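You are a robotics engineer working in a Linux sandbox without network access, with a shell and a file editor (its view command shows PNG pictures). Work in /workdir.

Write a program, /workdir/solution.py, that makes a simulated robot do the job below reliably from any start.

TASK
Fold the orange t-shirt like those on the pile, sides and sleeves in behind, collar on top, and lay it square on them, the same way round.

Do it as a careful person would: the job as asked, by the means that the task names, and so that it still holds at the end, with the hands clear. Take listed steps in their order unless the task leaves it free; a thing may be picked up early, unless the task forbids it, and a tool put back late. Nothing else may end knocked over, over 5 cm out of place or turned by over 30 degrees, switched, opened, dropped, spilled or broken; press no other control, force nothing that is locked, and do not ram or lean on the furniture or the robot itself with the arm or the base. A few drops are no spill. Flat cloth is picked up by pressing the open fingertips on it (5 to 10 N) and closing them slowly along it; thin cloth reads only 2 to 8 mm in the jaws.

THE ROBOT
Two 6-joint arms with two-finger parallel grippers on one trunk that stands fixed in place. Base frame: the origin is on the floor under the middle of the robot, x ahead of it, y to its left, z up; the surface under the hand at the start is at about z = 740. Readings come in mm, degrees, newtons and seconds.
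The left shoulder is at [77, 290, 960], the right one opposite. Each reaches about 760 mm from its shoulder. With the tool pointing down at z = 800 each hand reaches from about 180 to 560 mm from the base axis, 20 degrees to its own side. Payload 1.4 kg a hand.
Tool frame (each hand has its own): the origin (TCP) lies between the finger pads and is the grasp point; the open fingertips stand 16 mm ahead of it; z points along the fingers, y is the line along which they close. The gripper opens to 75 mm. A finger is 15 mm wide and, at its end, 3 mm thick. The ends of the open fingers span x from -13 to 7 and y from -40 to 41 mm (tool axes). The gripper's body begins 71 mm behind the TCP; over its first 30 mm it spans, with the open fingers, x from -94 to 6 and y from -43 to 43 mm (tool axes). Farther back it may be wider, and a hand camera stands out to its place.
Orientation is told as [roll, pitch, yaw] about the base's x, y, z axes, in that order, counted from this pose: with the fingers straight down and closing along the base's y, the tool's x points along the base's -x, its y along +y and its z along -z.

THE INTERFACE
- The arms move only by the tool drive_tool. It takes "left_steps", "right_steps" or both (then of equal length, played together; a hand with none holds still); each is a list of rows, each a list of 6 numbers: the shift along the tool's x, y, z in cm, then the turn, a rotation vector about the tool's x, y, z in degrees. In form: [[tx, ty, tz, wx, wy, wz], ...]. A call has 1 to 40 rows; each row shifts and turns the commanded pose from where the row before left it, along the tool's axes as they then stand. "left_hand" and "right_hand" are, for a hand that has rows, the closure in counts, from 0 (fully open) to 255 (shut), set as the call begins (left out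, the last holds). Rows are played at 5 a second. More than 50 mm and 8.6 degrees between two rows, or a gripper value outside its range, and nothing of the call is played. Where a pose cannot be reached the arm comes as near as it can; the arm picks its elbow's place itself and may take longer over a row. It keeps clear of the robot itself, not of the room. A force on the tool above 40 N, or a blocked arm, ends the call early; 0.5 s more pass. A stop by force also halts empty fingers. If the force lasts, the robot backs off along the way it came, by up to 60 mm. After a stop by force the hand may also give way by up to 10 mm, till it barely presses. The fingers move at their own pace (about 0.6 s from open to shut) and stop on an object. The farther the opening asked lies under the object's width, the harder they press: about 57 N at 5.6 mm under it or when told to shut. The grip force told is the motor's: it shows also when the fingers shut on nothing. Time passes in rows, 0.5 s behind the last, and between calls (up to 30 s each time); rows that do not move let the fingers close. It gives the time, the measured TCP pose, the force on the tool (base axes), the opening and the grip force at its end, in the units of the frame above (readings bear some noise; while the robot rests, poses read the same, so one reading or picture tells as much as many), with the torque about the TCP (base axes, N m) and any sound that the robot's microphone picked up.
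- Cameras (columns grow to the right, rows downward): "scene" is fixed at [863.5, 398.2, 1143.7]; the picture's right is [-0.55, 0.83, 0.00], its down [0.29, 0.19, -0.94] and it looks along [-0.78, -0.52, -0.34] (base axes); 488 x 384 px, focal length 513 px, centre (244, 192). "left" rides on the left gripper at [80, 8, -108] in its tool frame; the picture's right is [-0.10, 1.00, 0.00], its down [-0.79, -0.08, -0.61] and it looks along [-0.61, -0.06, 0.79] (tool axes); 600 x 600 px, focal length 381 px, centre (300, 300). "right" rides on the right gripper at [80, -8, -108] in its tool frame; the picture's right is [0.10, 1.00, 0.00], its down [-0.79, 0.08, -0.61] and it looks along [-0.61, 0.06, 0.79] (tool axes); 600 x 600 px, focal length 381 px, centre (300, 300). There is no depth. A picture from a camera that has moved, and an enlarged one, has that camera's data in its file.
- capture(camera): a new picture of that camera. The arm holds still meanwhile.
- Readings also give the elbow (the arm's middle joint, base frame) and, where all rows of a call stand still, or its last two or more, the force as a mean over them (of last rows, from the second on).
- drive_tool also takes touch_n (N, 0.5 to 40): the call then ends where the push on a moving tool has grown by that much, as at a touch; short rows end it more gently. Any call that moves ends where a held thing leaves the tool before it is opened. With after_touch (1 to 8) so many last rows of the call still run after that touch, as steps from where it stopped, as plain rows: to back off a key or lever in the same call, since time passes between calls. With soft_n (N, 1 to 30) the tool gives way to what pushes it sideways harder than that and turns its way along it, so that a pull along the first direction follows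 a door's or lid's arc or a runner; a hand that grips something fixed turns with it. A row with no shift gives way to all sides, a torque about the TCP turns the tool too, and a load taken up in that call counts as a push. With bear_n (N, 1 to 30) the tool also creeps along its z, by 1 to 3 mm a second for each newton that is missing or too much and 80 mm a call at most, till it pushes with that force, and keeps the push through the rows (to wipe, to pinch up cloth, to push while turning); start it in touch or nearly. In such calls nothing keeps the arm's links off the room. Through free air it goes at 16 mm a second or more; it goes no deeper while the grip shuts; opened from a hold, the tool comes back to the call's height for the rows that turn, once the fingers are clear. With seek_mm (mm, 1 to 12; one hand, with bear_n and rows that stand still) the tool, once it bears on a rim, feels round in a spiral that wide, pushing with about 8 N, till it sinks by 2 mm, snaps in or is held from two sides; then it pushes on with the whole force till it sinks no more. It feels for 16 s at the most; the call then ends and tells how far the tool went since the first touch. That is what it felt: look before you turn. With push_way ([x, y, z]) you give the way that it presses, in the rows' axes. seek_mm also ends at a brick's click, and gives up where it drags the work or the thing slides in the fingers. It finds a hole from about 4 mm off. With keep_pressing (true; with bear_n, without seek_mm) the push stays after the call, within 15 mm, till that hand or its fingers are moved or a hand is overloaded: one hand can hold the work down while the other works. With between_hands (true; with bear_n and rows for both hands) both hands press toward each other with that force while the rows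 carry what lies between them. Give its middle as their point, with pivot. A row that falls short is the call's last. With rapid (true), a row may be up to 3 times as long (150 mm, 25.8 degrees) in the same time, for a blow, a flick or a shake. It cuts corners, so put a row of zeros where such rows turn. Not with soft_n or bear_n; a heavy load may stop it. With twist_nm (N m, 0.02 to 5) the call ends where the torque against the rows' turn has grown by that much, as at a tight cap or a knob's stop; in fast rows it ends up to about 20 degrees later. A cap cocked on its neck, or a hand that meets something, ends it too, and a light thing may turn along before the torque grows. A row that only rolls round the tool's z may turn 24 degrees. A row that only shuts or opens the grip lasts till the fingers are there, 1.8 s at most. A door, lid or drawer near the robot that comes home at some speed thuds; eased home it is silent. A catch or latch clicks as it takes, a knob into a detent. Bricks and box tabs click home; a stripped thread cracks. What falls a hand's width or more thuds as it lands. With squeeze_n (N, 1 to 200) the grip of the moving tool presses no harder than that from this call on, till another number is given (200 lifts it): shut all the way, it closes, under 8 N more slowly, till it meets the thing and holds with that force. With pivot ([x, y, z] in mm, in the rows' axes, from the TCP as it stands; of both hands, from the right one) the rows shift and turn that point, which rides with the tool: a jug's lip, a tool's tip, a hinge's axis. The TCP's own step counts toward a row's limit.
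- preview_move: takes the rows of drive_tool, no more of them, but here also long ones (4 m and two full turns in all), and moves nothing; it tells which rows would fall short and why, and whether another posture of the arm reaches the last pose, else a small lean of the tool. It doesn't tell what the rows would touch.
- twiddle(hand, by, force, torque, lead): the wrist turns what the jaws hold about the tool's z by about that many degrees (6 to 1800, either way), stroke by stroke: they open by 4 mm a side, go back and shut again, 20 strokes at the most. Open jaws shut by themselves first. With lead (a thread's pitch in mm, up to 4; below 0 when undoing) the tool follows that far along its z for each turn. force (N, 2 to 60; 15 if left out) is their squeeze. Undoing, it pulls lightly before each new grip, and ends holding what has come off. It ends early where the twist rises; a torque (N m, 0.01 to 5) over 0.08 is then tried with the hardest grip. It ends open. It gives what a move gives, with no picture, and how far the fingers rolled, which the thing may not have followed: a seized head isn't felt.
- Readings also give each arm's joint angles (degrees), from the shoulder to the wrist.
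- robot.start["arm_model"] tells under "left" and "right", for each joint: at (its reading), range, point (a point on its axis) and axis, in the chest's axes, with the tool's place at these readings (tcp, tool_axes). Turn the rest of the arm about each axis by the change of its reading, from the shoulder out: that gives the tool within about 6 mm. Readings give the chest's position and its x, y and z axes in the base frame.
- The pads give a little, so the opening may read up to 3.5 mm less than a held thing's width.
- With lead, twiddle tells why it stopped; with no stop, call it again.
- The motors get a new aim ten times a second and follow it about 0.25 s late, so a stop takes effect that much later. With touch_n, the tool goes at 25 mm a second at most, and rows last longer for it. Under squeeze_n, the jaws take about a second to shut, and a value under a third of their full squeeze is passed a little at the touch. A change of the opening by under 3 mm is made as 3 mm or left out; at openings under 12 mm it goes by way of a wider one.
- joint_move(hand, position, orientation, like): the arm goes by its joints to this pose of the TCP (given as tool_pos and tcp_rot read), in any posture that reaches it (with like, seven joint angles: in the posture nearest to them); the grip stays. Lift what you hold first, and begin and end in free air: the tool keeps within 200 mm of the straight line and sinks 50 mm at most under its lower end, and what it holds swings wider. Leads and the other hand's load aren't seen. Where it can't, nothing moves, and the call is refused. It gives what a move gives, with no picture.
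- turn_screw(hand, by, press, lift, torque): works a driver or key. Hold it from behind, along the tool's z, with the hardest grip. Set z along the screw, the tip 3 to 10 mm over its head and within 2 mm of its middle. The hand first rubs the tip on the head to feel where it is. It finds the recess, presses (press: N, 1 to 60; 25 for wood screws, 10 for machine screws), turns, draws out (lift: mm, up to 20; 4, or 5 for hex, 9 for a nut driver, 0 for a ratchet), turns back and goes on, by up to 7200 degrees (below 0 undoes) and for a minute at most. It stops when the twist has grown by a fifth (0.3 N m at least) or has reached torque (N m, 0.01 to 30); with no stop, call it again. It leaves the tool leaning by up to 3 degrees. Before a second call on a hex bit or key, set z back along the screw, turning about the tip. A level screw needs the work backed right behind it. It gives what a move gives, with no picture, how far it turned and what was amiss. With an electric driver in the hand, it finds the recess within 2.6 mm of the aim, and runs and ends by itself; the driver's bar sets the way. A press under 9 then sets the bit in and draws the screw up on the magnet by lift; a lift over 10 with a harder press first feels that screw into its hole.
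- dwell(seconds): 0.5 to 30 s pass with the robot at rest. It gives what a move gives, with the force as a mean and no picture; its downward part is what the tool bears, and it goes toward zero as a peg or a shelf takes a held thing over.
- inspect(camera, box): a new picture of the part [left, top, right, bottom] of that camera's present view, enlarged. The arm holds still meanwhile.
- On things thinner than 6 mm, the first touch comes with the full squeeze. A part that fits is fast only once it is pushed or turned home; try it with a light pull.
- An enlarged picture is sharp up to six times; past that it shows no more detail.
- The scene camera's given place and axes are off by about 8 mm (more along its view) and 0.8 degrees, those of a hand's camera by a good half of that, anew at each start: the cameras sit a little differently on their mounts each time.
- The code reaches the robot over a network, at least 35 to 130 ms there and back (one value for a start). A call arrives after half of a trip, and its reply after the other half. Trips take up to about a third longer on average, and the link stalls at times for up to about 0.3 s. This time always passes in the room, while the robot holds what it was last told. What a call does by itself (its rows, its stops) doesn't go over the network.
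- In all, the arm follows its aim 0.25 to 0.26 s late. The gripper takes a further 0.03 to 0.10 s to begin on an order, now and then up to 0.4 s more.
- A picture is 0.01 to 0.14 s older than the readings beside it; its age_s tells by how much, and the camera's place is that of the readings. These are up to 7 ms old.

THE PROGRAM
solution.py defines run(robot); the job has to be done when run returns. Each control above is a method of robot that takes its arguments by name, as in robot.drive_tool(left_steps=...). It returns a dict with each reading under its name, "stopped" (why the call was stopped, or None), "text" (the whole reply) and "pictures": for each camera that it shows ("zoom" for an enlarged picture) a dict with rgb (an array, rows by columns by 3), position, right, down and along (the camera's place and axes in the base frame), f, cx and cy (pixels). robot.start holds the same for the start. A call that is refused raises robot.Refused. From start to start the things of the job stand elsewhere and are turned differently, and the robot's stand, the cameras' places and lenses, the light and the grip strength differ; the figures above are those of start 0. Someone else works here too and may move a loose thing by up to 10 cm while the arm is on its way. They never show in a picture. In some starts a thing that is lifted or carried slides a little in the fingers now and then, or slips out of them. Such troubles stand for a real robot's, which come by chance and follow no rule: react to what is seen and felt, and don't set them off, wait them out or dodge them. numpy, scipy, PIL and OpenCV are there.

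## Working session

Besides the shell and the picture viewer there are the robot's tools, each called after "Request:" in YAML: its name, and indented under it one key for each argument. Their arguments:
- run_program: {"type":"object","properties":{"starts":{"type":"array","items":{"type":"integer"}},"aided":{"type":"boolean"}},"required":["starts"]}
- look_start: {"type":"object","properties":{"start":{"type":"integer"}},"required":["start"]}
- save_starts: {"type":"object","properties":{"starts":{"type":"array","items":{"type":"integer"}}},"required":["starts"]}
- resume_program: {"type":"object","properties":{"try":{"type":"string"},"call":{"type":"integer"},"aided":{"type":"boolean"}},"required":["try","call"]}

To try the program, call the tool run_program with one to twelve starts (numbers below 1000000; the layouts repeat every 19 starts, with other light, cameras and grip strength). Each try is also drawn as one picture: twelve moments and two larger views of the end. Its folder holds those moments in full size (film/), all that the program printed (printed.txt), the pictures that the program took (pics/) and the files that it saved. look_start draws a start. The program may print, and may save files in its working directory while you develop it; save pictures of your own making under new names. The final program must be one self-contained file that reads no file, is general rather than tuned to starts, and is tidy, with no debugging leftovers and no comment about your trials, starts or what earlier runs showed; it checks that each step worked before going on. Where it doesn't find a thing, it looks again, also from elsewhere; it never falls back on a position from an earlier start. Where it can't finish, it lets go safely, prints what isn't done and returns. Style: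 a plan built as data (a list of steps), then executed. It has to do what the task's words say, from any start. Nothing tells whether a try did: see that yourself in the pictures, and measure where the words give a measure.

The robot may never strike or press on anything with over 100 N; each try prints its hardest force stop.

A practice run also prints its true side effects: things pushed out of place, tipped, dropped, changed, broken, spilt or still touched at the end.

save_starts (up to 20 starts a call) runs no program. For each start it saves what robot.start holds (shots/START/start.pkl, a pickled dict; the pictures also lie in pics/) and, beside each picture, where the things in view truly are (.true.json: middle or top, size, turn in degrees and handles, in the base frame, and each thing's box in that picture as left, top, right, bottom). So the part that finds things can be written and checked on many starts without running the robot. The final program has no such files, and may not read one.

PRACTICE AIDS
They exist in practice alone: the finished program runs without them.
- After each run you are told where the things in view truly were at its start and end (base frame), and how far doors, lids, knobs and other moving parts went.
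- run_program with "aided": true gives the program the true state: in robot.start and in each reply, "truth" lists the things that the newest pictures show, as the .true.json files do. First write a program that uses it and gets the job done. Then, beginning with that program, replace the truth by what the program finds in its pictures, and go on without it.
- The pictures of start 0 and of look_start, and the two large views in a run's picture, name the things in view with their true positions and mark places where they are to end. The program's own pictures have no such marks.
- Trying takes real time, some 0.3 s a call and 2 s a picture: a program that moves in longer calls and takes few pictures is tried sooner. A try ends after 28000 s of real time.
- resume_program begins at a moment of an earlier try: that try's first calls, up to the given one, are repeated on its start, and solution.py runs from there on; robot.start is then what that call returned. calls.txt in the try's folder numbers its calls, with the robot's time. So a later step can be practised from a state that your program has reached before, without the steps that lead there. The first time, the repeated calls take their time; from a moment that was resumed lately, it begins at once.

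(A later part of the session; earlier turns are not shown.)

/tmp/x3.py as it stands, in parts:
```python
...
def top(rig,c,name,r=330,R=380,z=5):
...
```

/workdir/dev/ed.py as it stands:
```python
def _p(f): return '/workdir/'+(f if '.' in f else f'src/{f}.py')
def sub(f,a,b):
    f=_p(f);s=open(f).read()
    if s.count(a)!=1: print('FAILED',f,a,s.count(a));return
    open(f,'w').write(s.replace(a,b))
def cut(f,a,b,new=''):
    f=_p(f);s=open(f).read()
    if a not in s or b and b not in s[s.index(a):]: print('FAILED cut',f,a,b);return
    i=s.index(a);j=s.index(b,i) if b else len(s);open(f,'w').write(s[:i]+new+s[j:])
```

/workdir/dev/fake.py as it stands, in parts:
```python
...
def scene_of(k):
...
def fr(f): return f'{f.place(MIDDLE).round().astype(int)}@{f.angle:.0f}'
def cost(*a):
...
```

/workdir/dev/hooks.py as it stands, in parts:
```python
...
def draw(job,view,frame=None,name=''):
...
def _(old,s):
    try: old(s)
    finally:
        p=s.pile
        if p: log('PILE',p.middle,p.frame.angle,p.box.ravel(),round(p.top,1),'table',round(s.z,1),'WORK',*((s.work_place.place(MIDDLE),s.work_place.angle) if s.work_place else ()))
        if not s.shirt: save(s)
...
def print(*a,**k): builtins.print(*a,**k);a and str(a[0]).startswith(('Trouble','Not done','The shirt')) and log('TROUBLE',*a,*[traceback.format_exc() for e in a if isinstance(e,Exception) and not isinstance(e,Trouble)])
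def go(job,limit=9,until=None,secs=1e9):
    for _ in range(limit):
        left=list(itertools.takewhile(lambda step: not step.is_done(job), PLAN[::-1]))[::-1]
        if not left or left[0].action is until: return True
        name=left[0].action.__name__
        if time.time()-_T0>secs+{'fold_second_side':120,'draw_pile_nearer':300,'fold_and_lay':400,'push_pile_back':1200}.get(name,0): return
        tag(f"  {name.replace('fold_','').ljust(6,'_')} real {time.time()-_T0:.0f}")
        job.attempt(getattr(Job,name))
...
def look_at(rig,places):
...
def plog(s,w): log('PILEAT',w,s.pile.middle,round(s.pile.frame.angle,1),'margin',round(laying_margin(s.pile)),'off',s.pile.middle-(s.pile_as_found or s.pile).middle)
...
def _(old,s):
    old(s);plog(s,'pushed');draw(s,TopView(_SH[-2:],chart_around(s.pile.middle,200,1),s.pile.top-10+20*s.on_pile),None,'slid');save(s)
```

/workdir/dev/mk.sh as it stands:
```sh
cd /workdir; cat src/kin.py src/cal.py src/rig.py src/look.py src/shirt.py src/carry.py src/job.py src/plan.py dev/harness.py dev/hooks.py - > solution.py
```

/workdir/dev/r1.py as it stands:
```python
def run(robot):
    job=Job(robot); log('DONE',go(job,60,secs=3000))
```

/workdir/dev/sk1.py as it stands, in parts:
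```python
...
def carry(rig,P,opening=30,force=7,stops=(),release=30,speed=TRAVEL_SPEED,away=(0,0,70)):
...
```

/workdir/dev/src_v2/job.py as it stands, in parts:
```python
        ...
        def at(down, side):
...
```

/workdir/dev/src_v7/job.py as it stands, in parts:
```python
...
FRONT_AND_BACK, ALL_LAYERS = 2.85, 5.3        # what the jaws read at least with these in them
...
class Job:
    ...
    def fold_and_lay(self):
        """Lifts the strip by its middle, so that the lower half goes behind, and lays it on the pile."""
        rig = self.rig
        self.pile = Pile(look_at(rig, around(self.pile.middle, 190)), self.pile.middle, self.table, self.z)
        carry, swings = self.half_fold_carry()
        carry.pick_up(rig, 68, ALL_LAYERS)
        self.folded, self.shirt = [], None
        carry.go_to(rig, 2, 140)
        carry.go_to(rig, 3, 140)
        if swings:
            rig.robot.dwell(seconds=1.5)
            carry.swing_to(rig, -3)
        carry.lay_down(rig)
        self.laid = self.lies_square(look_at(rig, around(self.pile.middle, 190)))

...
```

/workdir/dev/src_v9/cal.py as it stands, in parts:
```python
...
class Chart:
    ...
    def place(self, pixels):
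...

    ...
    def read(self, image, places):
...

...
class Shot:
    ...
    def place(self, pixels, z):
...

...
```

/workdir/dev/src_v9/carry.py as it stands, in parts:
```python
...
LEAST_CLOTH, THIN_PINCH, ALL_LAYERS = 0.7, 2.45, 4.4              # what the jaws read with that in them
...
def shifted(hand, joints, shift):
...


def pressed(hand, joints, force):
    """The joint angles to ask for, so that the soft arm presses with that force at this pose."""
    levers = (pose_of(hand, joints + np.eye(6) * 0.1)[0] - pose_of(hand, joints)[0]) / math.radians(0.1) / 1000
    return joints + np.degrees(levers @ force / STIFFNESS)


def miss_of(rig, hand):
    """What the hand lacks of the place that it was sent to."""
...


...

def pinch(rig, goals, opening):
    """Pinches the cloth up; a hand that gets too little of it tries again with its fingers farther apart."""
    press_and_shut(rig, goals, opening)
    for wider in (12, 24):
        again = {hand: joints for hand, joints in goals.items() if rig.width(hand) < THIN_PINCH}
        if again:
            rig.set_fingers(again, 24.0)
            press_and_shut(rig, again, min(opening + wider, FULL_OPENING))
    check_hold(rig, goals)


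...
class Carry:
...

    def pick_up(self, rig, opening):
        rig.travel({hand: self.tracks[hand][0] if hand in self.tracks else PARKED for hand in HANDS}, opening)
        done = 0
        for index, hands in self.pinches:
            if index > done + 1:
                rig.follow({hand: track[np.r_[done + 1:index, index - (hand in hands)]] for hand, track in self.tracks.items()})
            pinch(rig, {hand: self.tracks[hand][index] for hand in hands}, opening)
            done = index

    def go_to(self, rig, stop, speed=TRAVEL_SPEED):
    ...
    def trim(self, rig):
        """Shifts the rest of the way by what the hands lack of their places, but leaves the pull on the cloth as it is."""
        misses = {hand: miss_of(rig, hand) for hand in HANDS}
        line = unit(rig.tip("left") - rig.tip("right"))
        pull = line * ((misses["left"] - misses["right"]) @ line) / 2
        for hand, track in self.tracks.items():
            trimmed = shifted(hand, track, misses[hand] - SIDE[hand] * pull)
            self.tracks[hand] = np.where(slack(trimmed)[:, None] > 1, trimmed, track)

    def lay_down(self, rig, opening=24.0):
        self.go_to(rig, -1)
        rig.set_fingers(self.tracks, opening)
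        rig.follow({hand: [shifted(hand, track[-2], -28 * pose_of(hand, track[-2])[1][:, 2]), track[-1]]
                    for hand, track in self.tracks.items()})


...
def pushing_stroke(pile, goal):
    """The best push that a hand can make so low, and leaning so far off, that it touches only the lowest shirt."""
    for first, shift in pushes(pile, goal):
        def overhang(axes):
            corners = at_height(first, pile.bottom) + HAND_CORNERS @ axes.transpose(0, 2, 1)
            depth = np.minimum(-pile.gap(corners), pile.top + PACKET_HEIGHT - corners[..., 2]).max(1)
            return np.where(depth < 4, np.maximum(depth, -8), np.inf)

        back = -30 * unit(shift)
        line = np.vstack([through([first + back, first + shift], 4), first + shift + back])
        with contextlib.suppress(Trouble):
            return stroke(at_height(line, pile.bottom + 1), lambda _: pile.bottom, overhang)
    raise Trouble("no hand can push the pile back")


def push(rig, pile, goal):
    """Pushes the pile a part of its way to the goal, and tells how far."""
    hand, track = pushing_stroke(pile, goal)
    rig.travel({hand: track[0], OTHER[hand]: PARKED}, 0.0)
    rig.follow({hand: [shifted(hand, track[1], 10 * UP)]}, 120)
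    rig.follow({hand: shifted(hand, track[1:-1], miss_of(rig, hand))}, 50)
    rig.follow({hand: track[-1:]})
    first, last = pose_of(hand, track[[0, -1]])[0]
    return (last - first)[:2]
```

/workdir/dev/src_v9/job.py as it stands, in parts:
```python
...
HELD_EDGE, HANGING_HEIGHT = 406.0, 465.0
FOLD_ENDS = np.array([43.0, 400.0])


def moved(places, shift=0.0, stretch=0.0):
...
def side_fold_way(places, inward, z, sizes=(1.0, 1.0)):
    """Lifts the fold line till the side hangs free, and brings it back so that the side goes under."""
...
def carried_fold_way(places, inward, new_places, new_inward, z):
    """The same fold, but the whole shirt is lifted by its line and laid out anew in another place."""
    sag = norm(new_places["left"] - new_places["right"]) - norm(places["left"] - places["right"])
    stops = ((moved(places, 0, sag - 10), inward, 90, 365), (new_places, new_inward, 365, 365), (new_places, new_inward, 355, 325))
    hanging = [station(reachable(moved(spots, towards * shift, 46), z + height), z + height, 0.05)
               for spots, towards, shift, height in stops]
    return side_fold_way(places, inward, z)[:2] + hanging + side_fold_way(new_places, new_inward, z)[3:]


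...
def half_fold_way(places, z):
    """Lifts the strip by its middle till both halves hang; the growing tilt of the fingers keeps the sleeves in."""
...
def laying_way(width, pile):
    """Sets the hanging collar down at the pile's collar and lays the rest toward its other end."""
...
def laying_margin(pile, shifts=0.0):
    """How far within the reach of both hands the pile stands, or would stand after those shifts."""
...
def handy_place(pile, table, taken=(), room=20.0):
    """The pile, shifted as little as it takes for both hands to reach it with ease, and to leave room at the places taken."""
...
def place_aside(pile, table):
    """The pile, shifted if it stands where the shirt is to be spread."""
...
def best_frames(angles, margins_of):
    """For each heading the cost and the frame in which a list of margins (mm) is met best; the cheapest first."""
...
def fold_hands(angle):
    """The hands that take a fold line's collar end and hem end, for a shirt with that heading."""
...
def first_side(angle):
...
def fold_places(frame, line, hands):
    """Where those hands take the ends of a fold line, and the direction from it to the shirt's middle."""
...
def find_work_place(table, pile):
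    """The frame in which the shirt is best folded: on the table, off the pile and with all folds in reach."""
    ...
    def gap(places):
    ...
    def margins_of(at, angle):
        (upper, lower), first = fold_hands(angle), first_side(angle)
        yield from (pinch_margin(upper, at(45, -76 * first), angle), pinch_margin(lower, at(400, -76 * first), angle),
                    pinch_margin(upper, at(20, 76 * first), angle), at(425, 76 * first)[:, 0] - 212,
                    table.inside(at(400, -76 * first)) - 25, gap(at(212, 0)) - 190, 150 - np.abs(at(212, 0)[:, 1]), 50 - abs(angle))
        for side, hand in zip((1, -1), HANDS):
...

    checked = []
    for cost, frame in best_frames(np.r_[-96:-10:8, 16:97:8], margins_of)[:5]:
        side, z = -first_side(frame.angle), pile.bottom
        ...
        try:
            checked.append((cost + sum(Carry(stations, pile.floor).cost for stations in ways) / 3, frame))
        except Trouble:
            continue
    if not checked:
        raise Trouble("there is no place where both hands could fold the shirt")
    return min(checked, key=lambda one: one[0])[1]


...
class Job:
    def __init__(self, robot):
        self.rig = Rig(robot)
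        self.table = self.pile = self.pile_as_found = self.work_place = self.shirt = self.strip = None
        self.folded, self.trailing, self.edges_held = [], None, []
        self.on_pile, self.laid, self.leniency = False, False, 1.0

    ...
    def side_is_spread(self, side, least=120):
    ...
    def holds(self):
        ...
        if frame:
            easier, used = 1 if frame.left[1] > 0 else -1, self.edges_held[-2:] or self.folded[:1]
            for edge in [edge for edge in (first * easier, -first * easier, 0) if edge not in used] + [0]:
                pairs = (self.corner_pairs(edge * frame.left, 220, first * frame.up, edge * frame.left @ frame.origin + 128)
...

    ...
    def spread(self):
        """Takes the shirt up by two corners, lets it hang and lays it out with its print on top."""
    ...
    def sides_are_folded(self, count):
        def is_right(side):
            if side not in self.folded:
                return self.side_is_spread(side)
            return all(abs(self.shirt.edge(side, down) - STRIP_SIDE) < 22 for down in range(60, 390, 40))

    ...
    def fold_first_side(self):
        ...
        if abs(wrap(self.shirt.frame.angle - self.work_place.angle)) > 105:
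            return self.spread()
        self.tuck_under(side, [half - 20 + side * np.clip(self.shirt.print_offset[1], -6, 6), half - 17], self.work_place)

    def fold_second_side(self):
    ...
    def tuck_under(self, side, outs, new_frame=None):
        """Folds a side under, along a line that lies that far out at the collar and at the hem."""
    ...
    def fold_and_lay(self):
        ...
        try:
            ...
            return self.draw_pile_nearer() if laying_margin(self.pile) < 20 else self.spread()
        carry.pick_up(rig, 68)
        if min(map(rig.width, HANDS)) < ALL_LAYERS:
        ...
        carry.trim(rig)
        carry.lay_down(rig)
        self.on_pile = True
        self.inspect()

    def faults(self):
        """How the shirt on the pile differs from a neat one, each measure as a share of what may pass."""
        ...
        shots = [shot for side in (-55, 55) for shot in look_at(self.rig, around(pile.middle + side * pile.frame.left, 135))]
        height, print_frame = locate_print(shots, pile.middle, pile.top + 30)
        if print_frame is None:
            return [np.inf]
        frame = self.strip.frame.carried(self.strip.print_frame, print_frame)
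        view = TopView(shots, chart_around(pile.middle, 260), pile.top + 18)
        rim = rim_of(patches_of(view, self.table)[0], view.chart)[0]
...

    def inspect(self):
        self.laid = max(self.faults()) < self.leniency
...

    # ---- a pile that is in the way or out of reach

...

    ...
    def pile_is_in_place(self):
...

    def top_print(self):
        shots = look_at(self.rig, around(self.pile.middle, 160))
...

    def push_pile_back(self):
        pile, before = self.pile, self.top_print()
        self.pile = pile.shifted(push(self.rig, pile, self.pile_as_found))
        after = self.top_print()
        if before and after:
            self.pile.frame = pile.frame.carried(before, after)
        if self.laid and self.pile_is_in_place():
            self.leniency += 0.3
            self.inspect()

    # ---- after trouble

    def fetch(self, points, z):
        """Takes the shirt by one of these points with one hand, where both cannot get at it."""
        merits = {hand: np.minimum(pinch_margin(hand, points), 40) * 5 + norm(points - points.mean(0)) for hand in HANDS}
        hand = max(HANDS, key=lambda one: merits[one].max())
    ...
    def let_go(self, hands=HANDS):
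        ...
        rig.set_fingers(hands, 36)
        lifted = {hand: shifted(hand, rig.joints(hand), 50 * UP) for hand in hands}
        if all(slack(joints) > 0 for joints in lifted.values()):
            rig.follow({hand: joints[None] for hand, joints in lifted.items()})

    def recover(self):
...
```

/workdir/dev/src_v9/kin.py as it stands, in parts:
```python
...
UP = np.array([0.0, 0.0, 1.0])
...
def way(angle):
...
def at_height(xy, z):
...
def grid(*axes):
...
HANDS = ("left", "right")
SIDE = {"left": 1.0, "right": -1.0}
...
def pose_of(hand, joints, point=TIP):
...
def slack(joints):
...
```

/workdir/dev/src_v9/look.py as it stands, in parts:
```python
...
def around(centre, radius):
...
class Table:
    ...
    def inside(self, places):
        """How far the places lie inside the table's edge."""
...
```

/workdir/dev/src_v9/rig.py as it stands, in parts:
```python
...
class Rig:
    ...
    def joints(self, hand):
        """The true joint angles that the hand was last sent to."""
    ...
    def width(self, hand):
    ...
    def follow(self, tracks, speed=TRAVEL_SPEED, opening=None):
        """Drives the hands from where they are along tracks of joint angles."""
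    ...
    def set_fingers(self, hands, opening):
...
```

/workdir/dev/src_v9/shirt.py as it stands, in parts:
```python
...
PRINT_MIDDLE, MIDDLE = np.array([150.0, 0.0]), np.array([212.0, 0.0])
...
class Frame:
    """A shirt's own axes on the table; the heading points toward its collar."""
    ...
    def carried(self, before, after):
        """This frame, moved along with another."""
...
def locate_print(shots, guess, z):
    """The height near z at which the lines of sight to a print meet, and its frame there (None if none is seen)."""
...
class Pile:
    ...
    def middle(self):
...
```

View /workdir/pics/a.png

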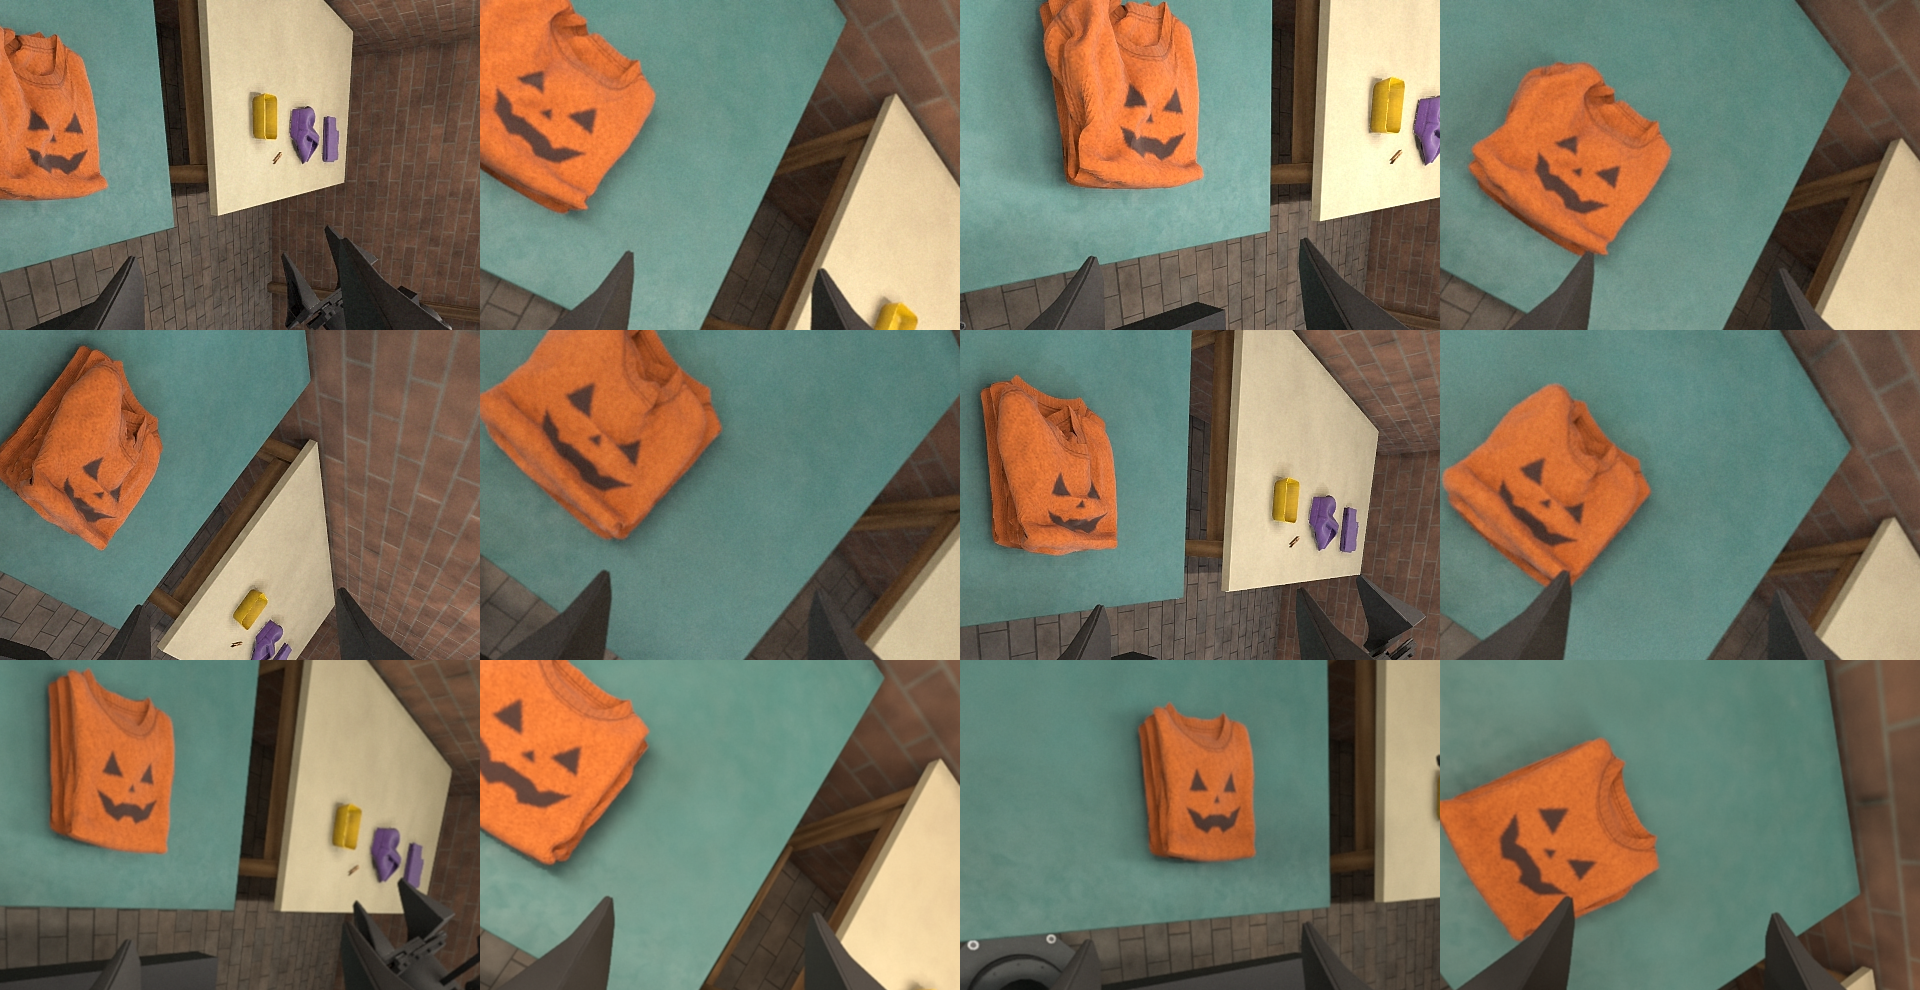

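```bash
cd /workdir && python3 - <<'E'
exec(open('dev/ed.py').read())
sub('job',"""    stops = ((moved(places, 0, sag - 10), inward, 90, 365), (new_places, new_inward, 365, 365), (new_places, new_inward, 355, 325))
""","""    stops = [(moved(places, 0, sag - 10), inward, 90, 365)] + [
        (new_places, new_inward, shift, height) for shift, height in ((365, 365), (358, 322), (280, 228))]
""")
sub('carry',"""    def lay_down(self, rig, opening=24.0):
        self.go_to(rig, -1)
        rig.set_fingers(self.tracks, opening)
        rig.follow({hand: [shifted(hand, track[-2], -28 * pose_of(hand, track[-2])[1][:, 2]), track[-1]]
                    for hand, track in self.tracks.items()})
""","""    def lay_down(self, rig, opening=24.0, sweep=(0.0, 0.0)):
        \"\"\"Goes to the end and draws the opened fingers off the cloth; a sweep tips the pinched ridge over that way.\"\"\"
        self.go_to(rig, -1)
        rig.set_fingers(self.tracks, opening)
        ways = {}
        for hand, track in self.tracks.items():
            back = -pose_of(hand, track[-2])[1][:, 2]
            shifts = np.outer([10, 28, 0], back) + np.outer([0.15, 1, 1], at_height(sweep, 0))
            ways[hand] = shifted_if_possible(hand, track[[-2, -2, -1]], shifts)
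        rig.follow(ways)
""")
sub('carry',"""            trimmed = shifted(hand, track, misses[hand] - SIDE[hand] * pull)
            self.tracks[hand] = np.where(slack(trimmed)[:, None] > 1, trimmed, track)
""","""            self.tracks[hand] = shifted_if_possible(hand, track, misses[hand] - SIDE[hand] * pull)
""")
sub('carry',"def pressed(hand",'''def shifted_if_possible(hand, track, shift):
    other = shifted(hand, track, shift)
    return np.where(slack(other)[:, None] > 1, other, track)


def pressed(hand''')
sub('job',"""        lifted = {hand: shifted(hand, rig.joints(hand), 50 * UP) for hand in hands}
        if all(slack(joints) > 0 for joints in lifted.values()):
            rig.follow({hand: joints[None] for hand, joints in lifted.items()})
""","""        rig.follow({hand: shifted_if_possible(hand, rig.joints(hand)[None], 50 * UP) for hand in hands})
""")
# re-pinch for all layers
sub('carry',"def pinch(rig, goals, opening):","def pinch(rig, goals, opening, enough):")
sub('carry',"if rig.width(hand) < THIN_PINCH}","if rig.width(hand) < enough}")
sub('carry',"def pick_up(self, rig, opening):","def pick_up(self, rig, opening, enough=THIN_PINCH):")
sub('carry',"for hand in hands}, opening)\n            done","for hand in hands}, opening, enough)\n            done")
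sub('job',"carry.pick_up(rig, 68)","carry.pick_up(rig, 68, ALL_LAYERS)")
sub('job',"        carry.lay_down(rig)\n","        carry.lay_down(rig, sweep=-32 * self.pile.frame.up)\n")
# holds
sub('job',"for edge in [edge for edge in (first * easier, -first * easier, 0) if edge not in used] + [0]:",
 "for edge in sorted((first * easier, -first * easier, 0), key=lambda one: (one in used[-1:], one in used)):")
# pushing
sub('carry',"pile.bottom + 1), lambda","pile.bottom + 5), lambda")
sub('carry',"""    rig.follow({hand: shifted(hand, track[1:-1], miss_of(rig, hand))}, 50)
""","""    for part in track[1:4], track[4:-1]:
        rig.follow({hand: shifted(hand, part, miss_of(rig, hand))}, 50)
""")
sub('carry','''    """Pushes the pile a part of its way to the goal, and tells how far."""''','''    """Pushes the pile a part of its way to the goal."""''')
sub('carry',"""    first, last = pose_of(hand, track[[0, -1]])[0]
    return (last - first)[:2]
""","")
E
sed -n '/def heap_floor/,/def corner_pairs/p' src/job.py; cat dev/fake.py dev/t32.py
```

```text
    def heap_floor(self, places):
        """How high the pile, or the shirt while it is crumpled, may reach at these places."""
        shirt = self.shirt
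        height = np.interp(shirt.mask.sum() * shirt.chart.step ** 2, [60000, 100000], [38, 0])
        return np.maximum(self.pile.floor(places), self.z + np.minimum(shirt.chart.read(shirt.depth, places), height))

    def free_rim(self):
        """Places just inside the shirt's rim where the fingers can press on the table."""
        points = self.shirt.inset(18)
        points = points[self.in_the_open(points, 14)]
        if not len(points):
            raise Trouble("no part of the shirt lies free on the table")
        return points

    def corner_pairs(self, leading=None, width=150, line=None, limit=np.inf):
# offline: work places for all layouts
import os;os.chdir('/tmp')
exec(open('/workdir/solution.py').read());log=print
L={0:(463,-353,1,215),2:(513,-203,1,265),3:(463,-253,1,215),6:(463,-203,1,215),9:(513,-303,1,265),10:(463,-303,1,215),16:(513,-253,1,265),1:(789,-134,46,204),17:(718,-205,46,104),15:(612,113,46,259),11:(148,-577,-44,259)}
def scene_of(k):
    x,y,a,e=L[k];p=Pile.__new__(Pile);p.frame=Frame((x,y),a,(112,0));p.box=np.array([[0,225.],[-92,92]]);p.top,p.bottom=776,740
    t=Table.__new__(Table);t.depth=TABLE_CHART.places()@way(a-1)-e;return t,p
def tile(ims,C,name='a'):
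    ims=list(ims);H=max(i.shape[0] for i in ims);W=max(i.shape[1] for i in ims)
    ims=[cv2.copyMakeBorder(i if i.ndim==3 else np.dstack([i]*3),0,H-i.shape[0]+2,0,W-i.shape[1]+2,cv2.BORDER_CONSTANT) for i in ims]
    while len(ims)%C: ims.append(ims[0]*0)
    cv2.imwrite(f'/workdir/pics/{name}.png',np.vstack([np.hstack(ims[i:i+C]) for i in range(0,len(ims),C)])[:,:,::-1])
def fr(f): return f'{f.place(MIDDLE).round().astype(int)}@{f.angle:.0f}'
def cost(*a):
    try: c=Carry(*a);return f'{c.cost:.0f}'+'s'*(len(c.pinches)-1)
    except Trouble as e: return f'<{e}>'
if __name__=='__main__':
  for k in L:
    t,p=scene_of(k);t0=time.time()
    try: f=find_work_place(t,p)
    except Trouble as e: print(k,e);continue
    print(k,'work',fr(f),round(time.time()-t0,1),end=' ');H=fold_hands(f.angle)
    pl={h:f.place([220,56*SIDE[h]]) for h in HANDS};st=half_fold_way(pl,740);s1=first_side(f.angle)
    ln=lambda f,s:fold_places(f,[[45,76*s],[400,76*s]],H)
    print('x2',cost(side_fold_way(*ln(f,-s1),740),p.floor),'x3',cost(st,p.floor),cost(st+laying_way(st[-1][4],p),p.floor))
    tp=turning_place(t,p,s1);print('   turn',fr(tp))
    for tw in(0,1):
        for w,nh in((250,None),(450,None),(260,H)):
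            g=spreading_places(t,p,w,tw,nh)[0];sw=[station(abreast(np.array([430,50]),90,w),1205)]+spreading_way(g,w,740)
            print('    ',['away','toward'][tw],w,fr(g),cost(sw,p.floor,90,HANDS,{h:joints_for(h,np.array([430,50+SIDE[h]*w/2,1205]),attitude(0,55)) for h in HANDS}),*(['x1']+[cost(carried_fold_way(*ln(a,s),*ln(b,s),740,248+abs(76*s)),p.floor)[:45] for a,b,s in([(g,f,s1)] if tw else [(g,tp,1.66*s1),(tp,f,s1)])] if nh else []),end='')
        print()
from fake import *
import sys
for k in map(int,sys.argv[1:]):
    t,p=scene_of(k);p=place_aside(p,t);t0=time.time()
    q=handy_place(p,t);f=find_work_place(t,p);H=fold_hands(f.angle);s1=first_side(f.angle)
    print(k,'margin',round(laying_margin(p)),'park',q.middle,p.frame.own(q.middle)-p.box.mean(1),'work',fr(f),round(time.time()-t0,1),'gap',q.gap(f.place(grid(range(0,425,20),[-85,85]))).min().round(),'inside',t.inside(f.place(grid([0,424],[-85,85]))))
    pl={h:f.place([220,48*SIDE[h]]) for h in HANDS};st=half_fold_way(pl,740)
    ln=lambda f,s:fold_places(f,[[45,76*s],[400,76*s]],H)
    print('  x2',cost(side_fold_way(*ln(f,-s1),740),p.floor),'x3',cost(st,q.floor),cost(st+laying_way(st[-1][4],q),q.floor))
    for pp in (p,q):
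      for tw in(0,1):
        for w,sl in((250,0),(420,0),(260,s1)):
            g=spreading_places(t,pp,w,tw,sl)[0];sw=[station(abreast(np.array([430,f.place(MIDDLE)[1]/2]),90,w),1205)]+spreading_way(g,w,740)
            print('    ',['away','toward'][tw],w,fr(g),cost(sw,p.floor,90,HANDS,{h:joints_for(h,np.array([430,50+SIDE[h]*w/2,1205]),attitude(0,55)) for h in HANDS}),'in',t.inside(g.place(grid([0,406],[-w/2,w/2]))).min().round(),'gap',pp.gap(g.place(grid(range(0,407,20),[-w/2,0,w/2]))).min().round(),end='')
        print()
```

```bash
cd /workdir && sh dev/mk.sh </dev/null; cd dev; cat > t38.py <<'E'
from fake import *
import sys
t,p=scene_of(11);n=way(-45);e=way(45)
for a in map(int,sys.argv[1:]):
  for s in (200,240,280,320,360,400):
    f=Frame(e*s+n*400,a,MIDDLE);d=(f.place(grid([20,410],[-85,85]))@n).min()-259;f=Frame(e*s+n*(400-d+2),a,MIDDLE)
    H=fold_hands(a);s1=first_side(a);rim=f.place(grid(range(0,425,30),[-85,0,85]));q=handy_place(p,t,rim)
    st=half_fold_way({h:f.place([224,54*SIDE[h]]) for h in HANDS},740);ln=lambda f,s:fold_places(f,[[45,76*s],[400,76*s]],H)
    c=lambda *a:cost(*a)[:14]
    print(a,s,fr(f),'x1',c(side_fold_way(*ln(f,s1),740),p.floor),'x2',c(side_fold_way(*ln(f,-s1),740,(1.06,.76)),p.floor),'x3',c(st,q.floor),c(st+laying_way(st[-1][4],q),q.floor),'park',q.middle.round(),'gap',q.gap(rim).min().round(),'margin',round(laying_margin(q)),flush=True)
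E
(timeout 570 python3 t38.py 44 32 > /tmp/a & timeout 570 python3 t38.py 56 16 >/tmp/b; wait); cat /tmp/a /tmp/b
```

```text
44 200 [ 389 -106]@44 x1 <the right han x2 9 x3 12s <the left hand park [ 213. -447.] gap 65.0 margin -38
44 240 [417 -77]@44 x1 <the right han x2 9 x3 12s <the left hand park [ 293. -407.] gap 20.0 margin -27
44 280 [445 -49]@44 x1 4 x2 9 x3 13s 42s park [ 313. -372.] gap 21.0 margin -5
44 320 [473 -21]@44 x1 4 x2 11 x3 15s 40s park [ 333. -337.] gap 22.0 margin 15
44 360 [502   7]@44 x1 4 x2 12 x3 18s 40s park [ 348. -312.] gap 34.0 margin 30
44 400 [530  36]@44 x1 4 x2 17 x3 <the arms woul 49s park [ 348. -312.] gap 74.0 margin 30
32 200 [ 416 -133]@32 x1 <the right han x2 <the left hand x3 12s <the left hand park [ 213. -447.] gap 52.0 margin -38
32 240 [ 444 -105]@32 x1 6 x2 <the left hand x3 12s <the left hand park [ 213. -447.] gap 92.0 margin -38
32 280 [473 -77]@32 x1 5 x2 <the left hand x3 11 <the left hand park [ 308. -382.] gap 20.0 margin -10
32 320 [501 -48]@32 x1 5 x2 <the left hand x3 11 38s park [ 328. -347.] gap 21.0 margin 10
32 360 [529 -20]@32 x1 5 x2 <the left hand x3 16 39s park [ 348. -312.] gap 21.0 margin 30
32 400 [557   8]@32 x1 5 x2 <the left hand x3 17 49 park [ 348. -312.] gap 61.0 margin 30
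56 200 [ 411 -128]@56 x1 5 x2 13 x3 19s <the left hand park [ 213. -447.] gap 57.0 margin -38
56 240 [ 439 -100]@56 x1 5 x2 13 x3 20s <the left hand park [ 293. -402.] gap 22.0 margin -25
56 280 [467 -71]@56 x1 5 x2 13 x3 23s 49s park [ 318. -367.] gap 20.0 margin -2
56 320 [496 -43]@56 x1 5 x2 13 x3 34s 58s park [ 338. -332.] gap 20.0 margin 19
56 360 [524 -15]@56 x1 5 x2 20 x3 53 74 park [ 348. -312.] gap 28.0 margin 30
56 400 [552  13]@56 x1 5 x2 22 x3 <the arms woul <the hands wou park [ 348. -312.] gap 66.0 margin 30
16 200 [ 446 -164]@16 x1 12 x2 <the left hand x3 6 <the left hand park [ 213. -447.] gap 51.0 margin -38
16 240 [ 475 -135]@16 x1 9 x2 <the left hand x3 6 <the left hand park [ 213. -447.] gap 91.0 margin -38
16 280 [ 503 -107]@16 x1 8 x2 <the left hand x3 6 <the left hand park [ 308. -382.] gap 19.0 margin -10
16 320 [531 -79]@16 x1 8 x2 <the left hand x3 7 35s park [ 328. -347.] gap 20.0 margin 10
16 360 [560 -50]@16 x1 <the left hand x2 <the left hand x3 10 33s park [ 348. -312.] gap 20.0 margin 30
16 400 [588 -22]@16 x1 <the left hand x2 <the left hand x3 15 44 park [ 348. -312.] gap 60.0 margin 30
```

```bash
cd /workdir && python3 - <<'E'
exec(open('dev/ed.py').read())
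sub('job',"""                    table.inside(at(400, -76 * first)) - 25, gap(at(212, 0)) - 190, 150 - np.abs(at(212, 0)[:, 1]), 50 - abs(angle))""",
"""                    table.inside(at(400, -76 * first)) - 25, 3 * (table.inside(at(100, 85 * first)) - 14),
                    gap(at(212, 0)) - 190, gap(at(424, 0)) - 20, 150 - np.abs(at(212, 0)[:, 1]), 50 - abs(angle))""")
sub('job',"np.r_[-96:-10:8, 16:97:8]","np.r_[-93:-10:7, 16:97:7]")
# rounds and leniency
sub('job',"self.on_pile, self.laid, self.leniency = False, False, 1.0","self.on_pile, self.laid, self.rounds = False, False, 0")
sub('job',"self.work_place = self.shirt = self.strip = None","self.work_place = self.shirt = self.strip = self.top_print = None")
sub('job',"""                return self.side_is_spread(side)
            return all(""","""                return self.side_is_spread(side, max(138 - 3 * self.rounds, 115))
            return all(""")
sub('job',"""            return self.spread()
        self.tuck_under(side, [half""","""            return self.spread()
        self.rounds += 1
        self.tuck_under(side, [half""")
cut('job',"    def inspect(self):","    # ---- a pile that is in the way",'''    def inspect(self, allowance=0.0):
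        self.laid = max(self.faults()) < 0.95 + 0.05 * self.rounds + allowance

''')
sub('job',"""        height, print_frame = locate_print(shots, pile.middle, pile.top + 30)
        if print_frame is None:
            return [np.inf]
        frame = self.strip.frame.carried(self.strip.print_frame, print_frame)
""","""        height, self.top_print = locate_print(shots, pile.middle, pile.top + 30)
        if self.top_print is None:
            return [np.inf]
        frame = self.strip.frame.carried(self.strip.print_frame, self.top_print)
""")
cut('job',"    def top_print(self):","    # ---- after trouble",'''    def push_pile_back(self):
        """Gives the pile a push, and follows it by the print on its top."""
        pile = self.pile
        try:
            push(self.rig, pile, self.pile_as_found)
        finally:
            shots = look_at(self.rig, around(pile.middle, 200))
            top_print = locate_print(shots, pile.middle, pile.top + 35 * self.on_pile)[1]
            if top_print:
                pile.frame = pile.frame.carried(self.top_print or top_print, top_print) if self.on_pile else top_print
                self.top_print = top_print
        if self.laid and self.pile_is_in_place():
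            self.inspect(0.4)

''')
E
sh dev/mk.sh </dev/null; cd dev; (python3 t32.py 11 15 1 17 0 | grep -A1 margin > /tmp/a &  python3 t32.py 2 3 6 9 10 16| grep -A1 margin > /tmp/b; wait); cat /tmp/a /tmp/b | grep -v "^--"
```

```text
2 margin 75 park [ 512.5 -203. ] [0. 0.] work [490 130]@16 3.4 gap 124.0 inside [452.5 405.   45.   -2.5]
  x2 5 x3 10 23
3 margin 79 park [ 462.5 -253. ] [0. 0.] work [470 110]@23 3.8 gap 119.0 inside [482.5 417.5  92.5  27.5]
  x2 4 x3 11 24
6 margin 113 park [ 462.5 -203. ] [0. 0.] work [470 120]@23 3.8 gap 82.0 inside [482.5 417.5  92.5  27.5]
  x2 4 x3 11 23
9 margin 8 park [ 492.5 -288. ] [19.7 15.3] work [490 120]@16 3.3 gap 190.0 inside [452.5 405.   45.   -2.5]
  x2 5 x3 10 26
10 margin 43 park [ 462.5 -303. ] [ 0. -0.] work [470 110]@23 3.6 gap 168.0 inside [482.5 417.5  92.5  27.5]
  x2 4 x3 11 27
16 margin 43 park [ 512.5 -253. ] [0. 0.] work [490 120]@16 3.3 gap 162.0 inside [452.5 405.   45.   -2.5]
  x2 5 x3 10 25Traceback (most recent call last):
  File "/workdir/dev/t32.py", line 5, in <module>
    q=handy_place(p,t);f=find_work_place(t,p);H=fold_hands(f.angle);s1=first_side(f.angle)
                         ~~~~~~~~~~~~~~~^^^^^
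  File "<string>", line 1441, in find_work_place
fake.Trouble: there is no place where both hands could fold the shirt
```

```bash
cd /workdir && python3 - <<'E'
exec(open('dev/ed.py').read())
sub('job',"best_frames(np.r_[-93:-10:7, 16:97:7], margins_of)[:5]:","best_frames(np.r_[WORK_HEADINGS, -WORK_HEADINGS], margins_of):")
sub('job',"""        except Trouble:
            continue
    if not checked:""","""        except Trouble:
            continue
        if len(checked) == 4:
            break
    if not checked:""")
sub('job',"FOLD_ENDS = np.array([43.0, 400.0])\n","FOLD_ENDS = np.array([43.0, 400.0])\nWORK_HEADINGS = np.r_[16, 24, 32:99:6]\n")
E
sh dev/mk.sh </dev/null; cd dev; (python3 t32.py 11 15 1 17 0 | grep -A1 margin > /tmp/a &  python3 t32.py 2 3 6 9 10 16| grep -A1 margin > /tmp/b; wait); cat /tmp/a /tmp/b | grep -v "^--"
```

```text
11 margin -143 park [ 347.6 -311.7] [ 40.2 329.6] work [ 530 -130]@-24 18.5 gap 30.0 inside [437.5 373.9  41.5 -22.1]
  x2 10 x3 33s 51s
15 margin 56 park [616.7 -87.4] [-4.  24.7] work [500 170]@16 4.2 gap 59.0 inside [359.7 441.  -11.5  69.8]
  x2 6 x3 26s <the arms would be in each other's way>
1 margin -82 park [ 633.7 -139.4] [111.3 108. ] work [480 140]@16 2.8 gap 91.0 inside [379.4 460.7   8.1  89.4]
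  x2 5 x3 10 39
17 margin -74 park [ 632.7 -140.4] [ 12.3 106.3] work [460 120]@24 3.7 gap 96.0 inside [472.3 535.9  76.3 140. ]
  x2 3 x3 11 40
0 margin 5 park [ 447.5 -333. ] [14.6 20.3] work [470 110]@16 3.5 gap 218.0 inside [482.5 435.   75.   27.5]
  x2 5 x3 10 25s
2 margin 75 park [ 512.5 -203. ] [0. 0.] work [490 130]@16 2.7 gap 124.0 inside [452.5 405.   45.   -2.5]
  x2 5 x3 10 23
3 margin 79 park [ 462.5 -253. ] [0. 0.] work [470 110]@16 3.1 gap 144.0 inside [482.5 435.   75.   27.5]
  x2 5 x3 10 22s
6 margin 113 park [ 462.5 -203. ] [0. 0.] work [470 120]@16 3.0 gap 106.0 inside [482.5 435.   75.   27.5]
  x2 5 x3 10 21s
9 margin 8 park [ 492.5 -288. ] [19.7 15.3] work [490 120]@16 2.8 gap 190.0 inside [452.5 405.   45.   -2.5]
  x2 5 x3 10 26
10 margin 43 park [ 462.5 -303. ] [ 0. -0.] work [470 110]@16 3.2 gap 192.0 inside [482.5 435.   75.   27.5]
  x2 5 x3 10 24s
16 margin 43 park [ 512.5 -253. ] [0. 0.] work [490 120]@16 2.8 gap 162.0 inside [452.5 405.   45.   -2.5]
  x2 5 x3 10 25
```

```bash
cd /workdir/dev && cat > t39.py <<'E'
from fake import *
import fake,sys
ob=fake.best_frames;R=[]
def bf(*a): r=ob(*a);R[:]=r;return r
fake.best_frames=bf
for k in map(int,sys.argv[1:]):
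  t,p=scene_of(k);find_work_place(t,p);p=place_aside(p,t)
  for c,f in R[:12]:
    H=fold_hands(f.angle);s1=first_side(f.angle)
    st=half_fold_way({h:f.place([220,55*SIDE[h]]) for h in HANDS},740);ln=lambda f,s:fold_places(f,[[45,76*s],[400,76*s]],H)
    print(k,fr(f),round(c,1),'x2',cost(side_fold_way(*ln(f,-s1),740),p.floor)[:14],'x3',cost(st,p.floor)[:14],t.inside(f.place(grid([0,424],[-85,85]))))
E
python3 t39.py 11 15
```

```text
11 [ 530 -110]@-68 16.4 x2 8 x3 <the arms woul [354.4 421.6 -34.5  32.7]
11 [ 520 -110]@-62 17.4 x2 6 x3 <the arms woul [365.  414.5 -41.6   7.9]
11 [ 520 -110]@-56 18.2 x2 7 x3 <the arms woul [377.4 411.  -38.   -4.4]
11 [ 530 -130]@-16 19.6 x2 <the right han x3 8 [434.  352.6  62.7 -18.6]
11 [ 540 -110]@-74 19.9 x2 9 x3 <the hands wou [345.6 426.9 -25.7  55.7]
11 [550 -50]@86 22.3 x2 11 x3 <the hands wou [ 91.  -38.  368.6 239.5]
11 [ 520 -100]@-50 23.0 x2 7 x3 58s [382.7 398.6 -39.8 -23.9]
11 [ 530 -130]@-24 23.2 x2 10 x3 14 [437.5 373.9  41.5 -22.1]
11 [ 540 -100]@-80 23.4 x2 10 x3 <the hands wou [317.3 416.3 -29.2  69.8]
11 [540 -80]@-86 26.9 x2 11 x3 <the hands wou [283.7 395.1 -36.3  75.1]
11 [490   0]@44 28.2 x2 11 x3 18s [177.6   6.2 168.8  -2.7]
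11 [550 -60]@92 29.1 x2 12 x3 <the hands wou [ 75.1 -41.6 386.2 269.6]
15 [410 160]@-68 8.7 x2 9 x3 26s [-16.8 138.7 149.4 304.9]
15 [430 160]@-74 10.3 x2 7 x3 35s [-18.6 129.9 186.5 335. ]
15 [390 160]@-62 10.3 x2 13 x3 25s [-13.3 149.4 110.5 273.1]
15 [500 170]@16 11.0 x2 6 x3 8 [359.7 441.  -11.5  69.8]
15 [490 170]@24 13.5 x2 4 x3 14 [373.9 437.5 -22.1  41.5]
15 [440 160]@-80 13.8 x2 4 x3 56s [-25.7 112.2 218.3 356.2]
15 [480 150]@62 15.6 x2 3 x3 <the arms woul [414.5 365.    7.9 -41.6]
15 [470 160]@68 16.2 x2 3 x3 <the arms woul [414.5 347.3  25.6 -41.6]
15 [490 140]@56 16.7 x2 4 x3 <the arms woul [411.  377.4  -4.4 -38. ]
15 [470 160]@74 18.4 x2 3 x3 <the hands wou [412.8 331.4  41.5 -39.8]
15 [400 100]@-44 18.4 x2 9 x3 12s [ 13.2 184.7   4.4 175.9]
15 [450 160]@-86 19.0 x2 3 x3 71 [-31.   98.1 246.6 375.6]
```

```bash
cd /workdir && python3 - <<'E'
exec(open('dev/ed.py').read())
sub('dev/hooks.py',"    old(s);plog(s,'pushed');draw(s,","    try: old(s)\n    finally: plog(s,'pushed');draw(s,")
sub('dev/hooks.py',"'push_pile_back':1200","'push_pile_back':600")
sub('dev/r1.py',"60,secs=3000","30,secs=1900")
E
sh dev/mk.sh < dev/r1.py; grep -n "leniency" src/*.py; python3 -c "import ast;ast.parse(open('solution.py').read())"
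```

```text
(no output)
```

Request:
run_program:
  starts: [1064,1074,1066,1080,1075,1065]
  aided: true

```text
start 1064: the program ran to its end; ended at 366 s after 176 calls; force stops 0; side effects: none; picture: runs/039_start1064/film.png
truly, at the start (base frame, mm): orange t-shirt middle [498.0, 46.0, 766.0], its own corners (two of the hem, then the upper outer ends) [[516.0, 40.0, 741.0], [480.0, 96.0, 741.0], [457.0, 132.0, 745.0], [565.0, -26.0, 741.0]], the middle of its top edge [494.0, 161.0, 741.0], 24% lying open; folded orange t-shirt middle [463.0, -353.0, 771.0], turned -89.0 degrees; folded orange t-shirt middle [461.0, -350.0, 750.0], turned -91.0 degrees
truly, at the end (base frame, mm): orange t-shirt middle [514.0, -18.0, 757.0], its own corners (two of the hem, then the upper outer ends) [[396.0, 111.0, 742.0], [465.0, 116.0, 766.0], [580.0, -32.0, 758.0], [388.0, 73.0, 760.0]], the middle of its top edge [613.0, -13.0, 742.0], 31% lying open; folded orange t-shirt middle [463.0, -353.0, 771.0], turned -89.0 degrees; folded orange t-shirt middle [461.0, -350.0, 750.0], turned -91.0 degrees

start 1074: the program ran to its end; ended at 355 s after 176 calls; force stops 0; side effects: none; picture: runs/039_start1074/film.png
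truly, at the start (base frame, mm): orange t-shirt middle [498.0, 52.0, 766.0], its own corners (two of the hem, then the upper outer ends) [[513.0, 40.0, 741.0], [500.0, 106.0, 741.0], [492.0, 147.0, 745.0], [536.0, -40.0, 741.0]], the middle of its top edge [537.0, 160.0, 741.0], 24% lying open; folded orange t-shirt middle [463.0, -303.0, 771.0], turned -89.0 degrees; folded orange t-shirt middle [461.0, -300.0, 750.0], turned -91.0 degrees
truly, at the end (base frame, mm): orange t-shirt middle [446.0, -28.0, 750.0], its own corners (two of the hem, then the upper outer ends) [[273.0, 57.0, 751.0], [292.0, -102.0, 765.0], [551.0, -127.0, 741.0], [556.0, 144.0, 754.0]], the middle of its top edge [585.0, -88.0, 749.0], 59% lying open

start 1066: the program ran to its end; ended at 356 s after 170 calls; force stops 0; side effects: none; picture: runs/039_start1066/film.png
truly, at the start (base frame, mm): orange t-shirt middle [483.0, 260.0, 766.0], its own corners (two of the hem, then the upper outer ends) [[502.0, 256.0, 741.0], [461.0, 308.0, 741.0], [434.0, 341.0, 745.0], [559.0, 196.0, 741.0]], the middle of its top edge [467.0, 374.0, 741.0], 24% lying open; folded orange t-shirt middle [513.0, -203.0, 771.0], turned -89.0 degrees; folded orange t-shirt middle [511.0, -200.0, 750.0], turned -91.0 degrees
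truly, at the end (base frame, mm): orange t-shirt middle [497.0, -195.0, 799.0], its own corners (two of the hem, then the upper outer ends) [[550.0, -187.0, 783.0], [532.0, -275.0, 794.0], [565.0, -172.0, 792.0], [555.0, -222.0, 782.0]], the middle of its top edge [624.0, -188.0, 783.0], 29% lying open; folded orange t-shirt middle [513.0, -203.0, 771.0], turned -89.0 degrees; folded orange t-shirt middle [511.0, -200.0, 750.0], turned -91.0 degrees

start 1080: the program ran to its end; ended at 349 s after 156 calls; force stops 0; side effects: none; picture: runs/039_start1080/film.png
truly, at the start (base frame, mm): orange t-shirt middle [469.0, 178.0, 766.0], its own corners (two of the hem, then the upper outer ends) [[486.0, 168.0, 741.0], [463.0, 231.0, 741.0], [447.0, 270.0, 745.0], [521.0, 93.0, 741.0]], the middle of its top edge [489.0, 291.0, 741.0], 24% lying open; folded orange t-shirt middle [513.0, -253.0, 771.0], turned -89.0 degrees; folded orange t-shirt middle [511.0, -250.0, 750.0], turned -91.0 degrees
truly, at the end (base frame, mm): orange t-shirt middle [500.0, -255.0, 797.0], its own corners (two of the hem, then the upper outer ends) [[581.0, -200.0, 787.0], [558.0, -283.0, 788.0], [587.0, -218.0, 798.0], [538.0, -267.0, 787.0]], the middle of its top edge [621.0, -251.0, 783.0], 28% lying open

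start 1075: the program ran to its end; ended at 430 s after 192 calls; force stops 0; side effects: none; picture: runs/039_start1075/film.png
truly, at the start (base frame, mm): orange t-shirt middle [415.0, -329.0, 766.0], its own corners (two of the hem, then the upper outer ends) [[422.0, -346.0, 741.0], [441.0, -282.0, 741.0], [452.0, -241.0, 745.0], [407.0, -428.0, 741.0]], the middle of its top edge [498.0, -249.0, 741.0], 24% lying open; folded orange t-shirt middle [148.0, -577.0, 771.0], turned -134.0 degrees; folded orange t-shirt middle [150.0, -573.0, 750.0], turned -136.0 degrees
truly, at the end (base frame, mm): orange t-shirt middle [556.0, -160.0, 750.0], its own corners (two of the hem, then the upper outer ends) [[348.0, -46.0, 739.0], [369.0, -95.0, 742.0], [688.0, -130.0, 744.0], [634.0, -238.0, 745.0]], the middle of its top edge [728.0, -244.0, 742.0], 45% lying open

start 1065: the program ran to its end; ended at 325 s after 142 calls; force stops 0; side effects: none; picture: runs/039_start1065/film.png
truly, at the start (base frame, mm): orange t-shirt middle [482.0, 164.0, 766.0], its own corners (two of the hem, then the upper outer ends) [[495.0, 178.0, 741.0], [429.0, 169.0, 741.0], [387.0, 162.0, 745.0], [576.0, 196.0, 741.0]], the middle of its top edge [376.0, 208.0, 741.0], 24% lying open
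truly, at the end (base frame, mm): orange t-shirt middle [763.0, -155.0, 798.0], its own corners (two of the hem, then the upper outer ends) [[782.0, -93.0, 794.0], [836.0, -105.0, 791.0], [770.0, -75.0, 800.0], [800.0, -112.0, 795.0]], the middle of its top edge [829.0, -66.0, 784.0], 27% lying open
```

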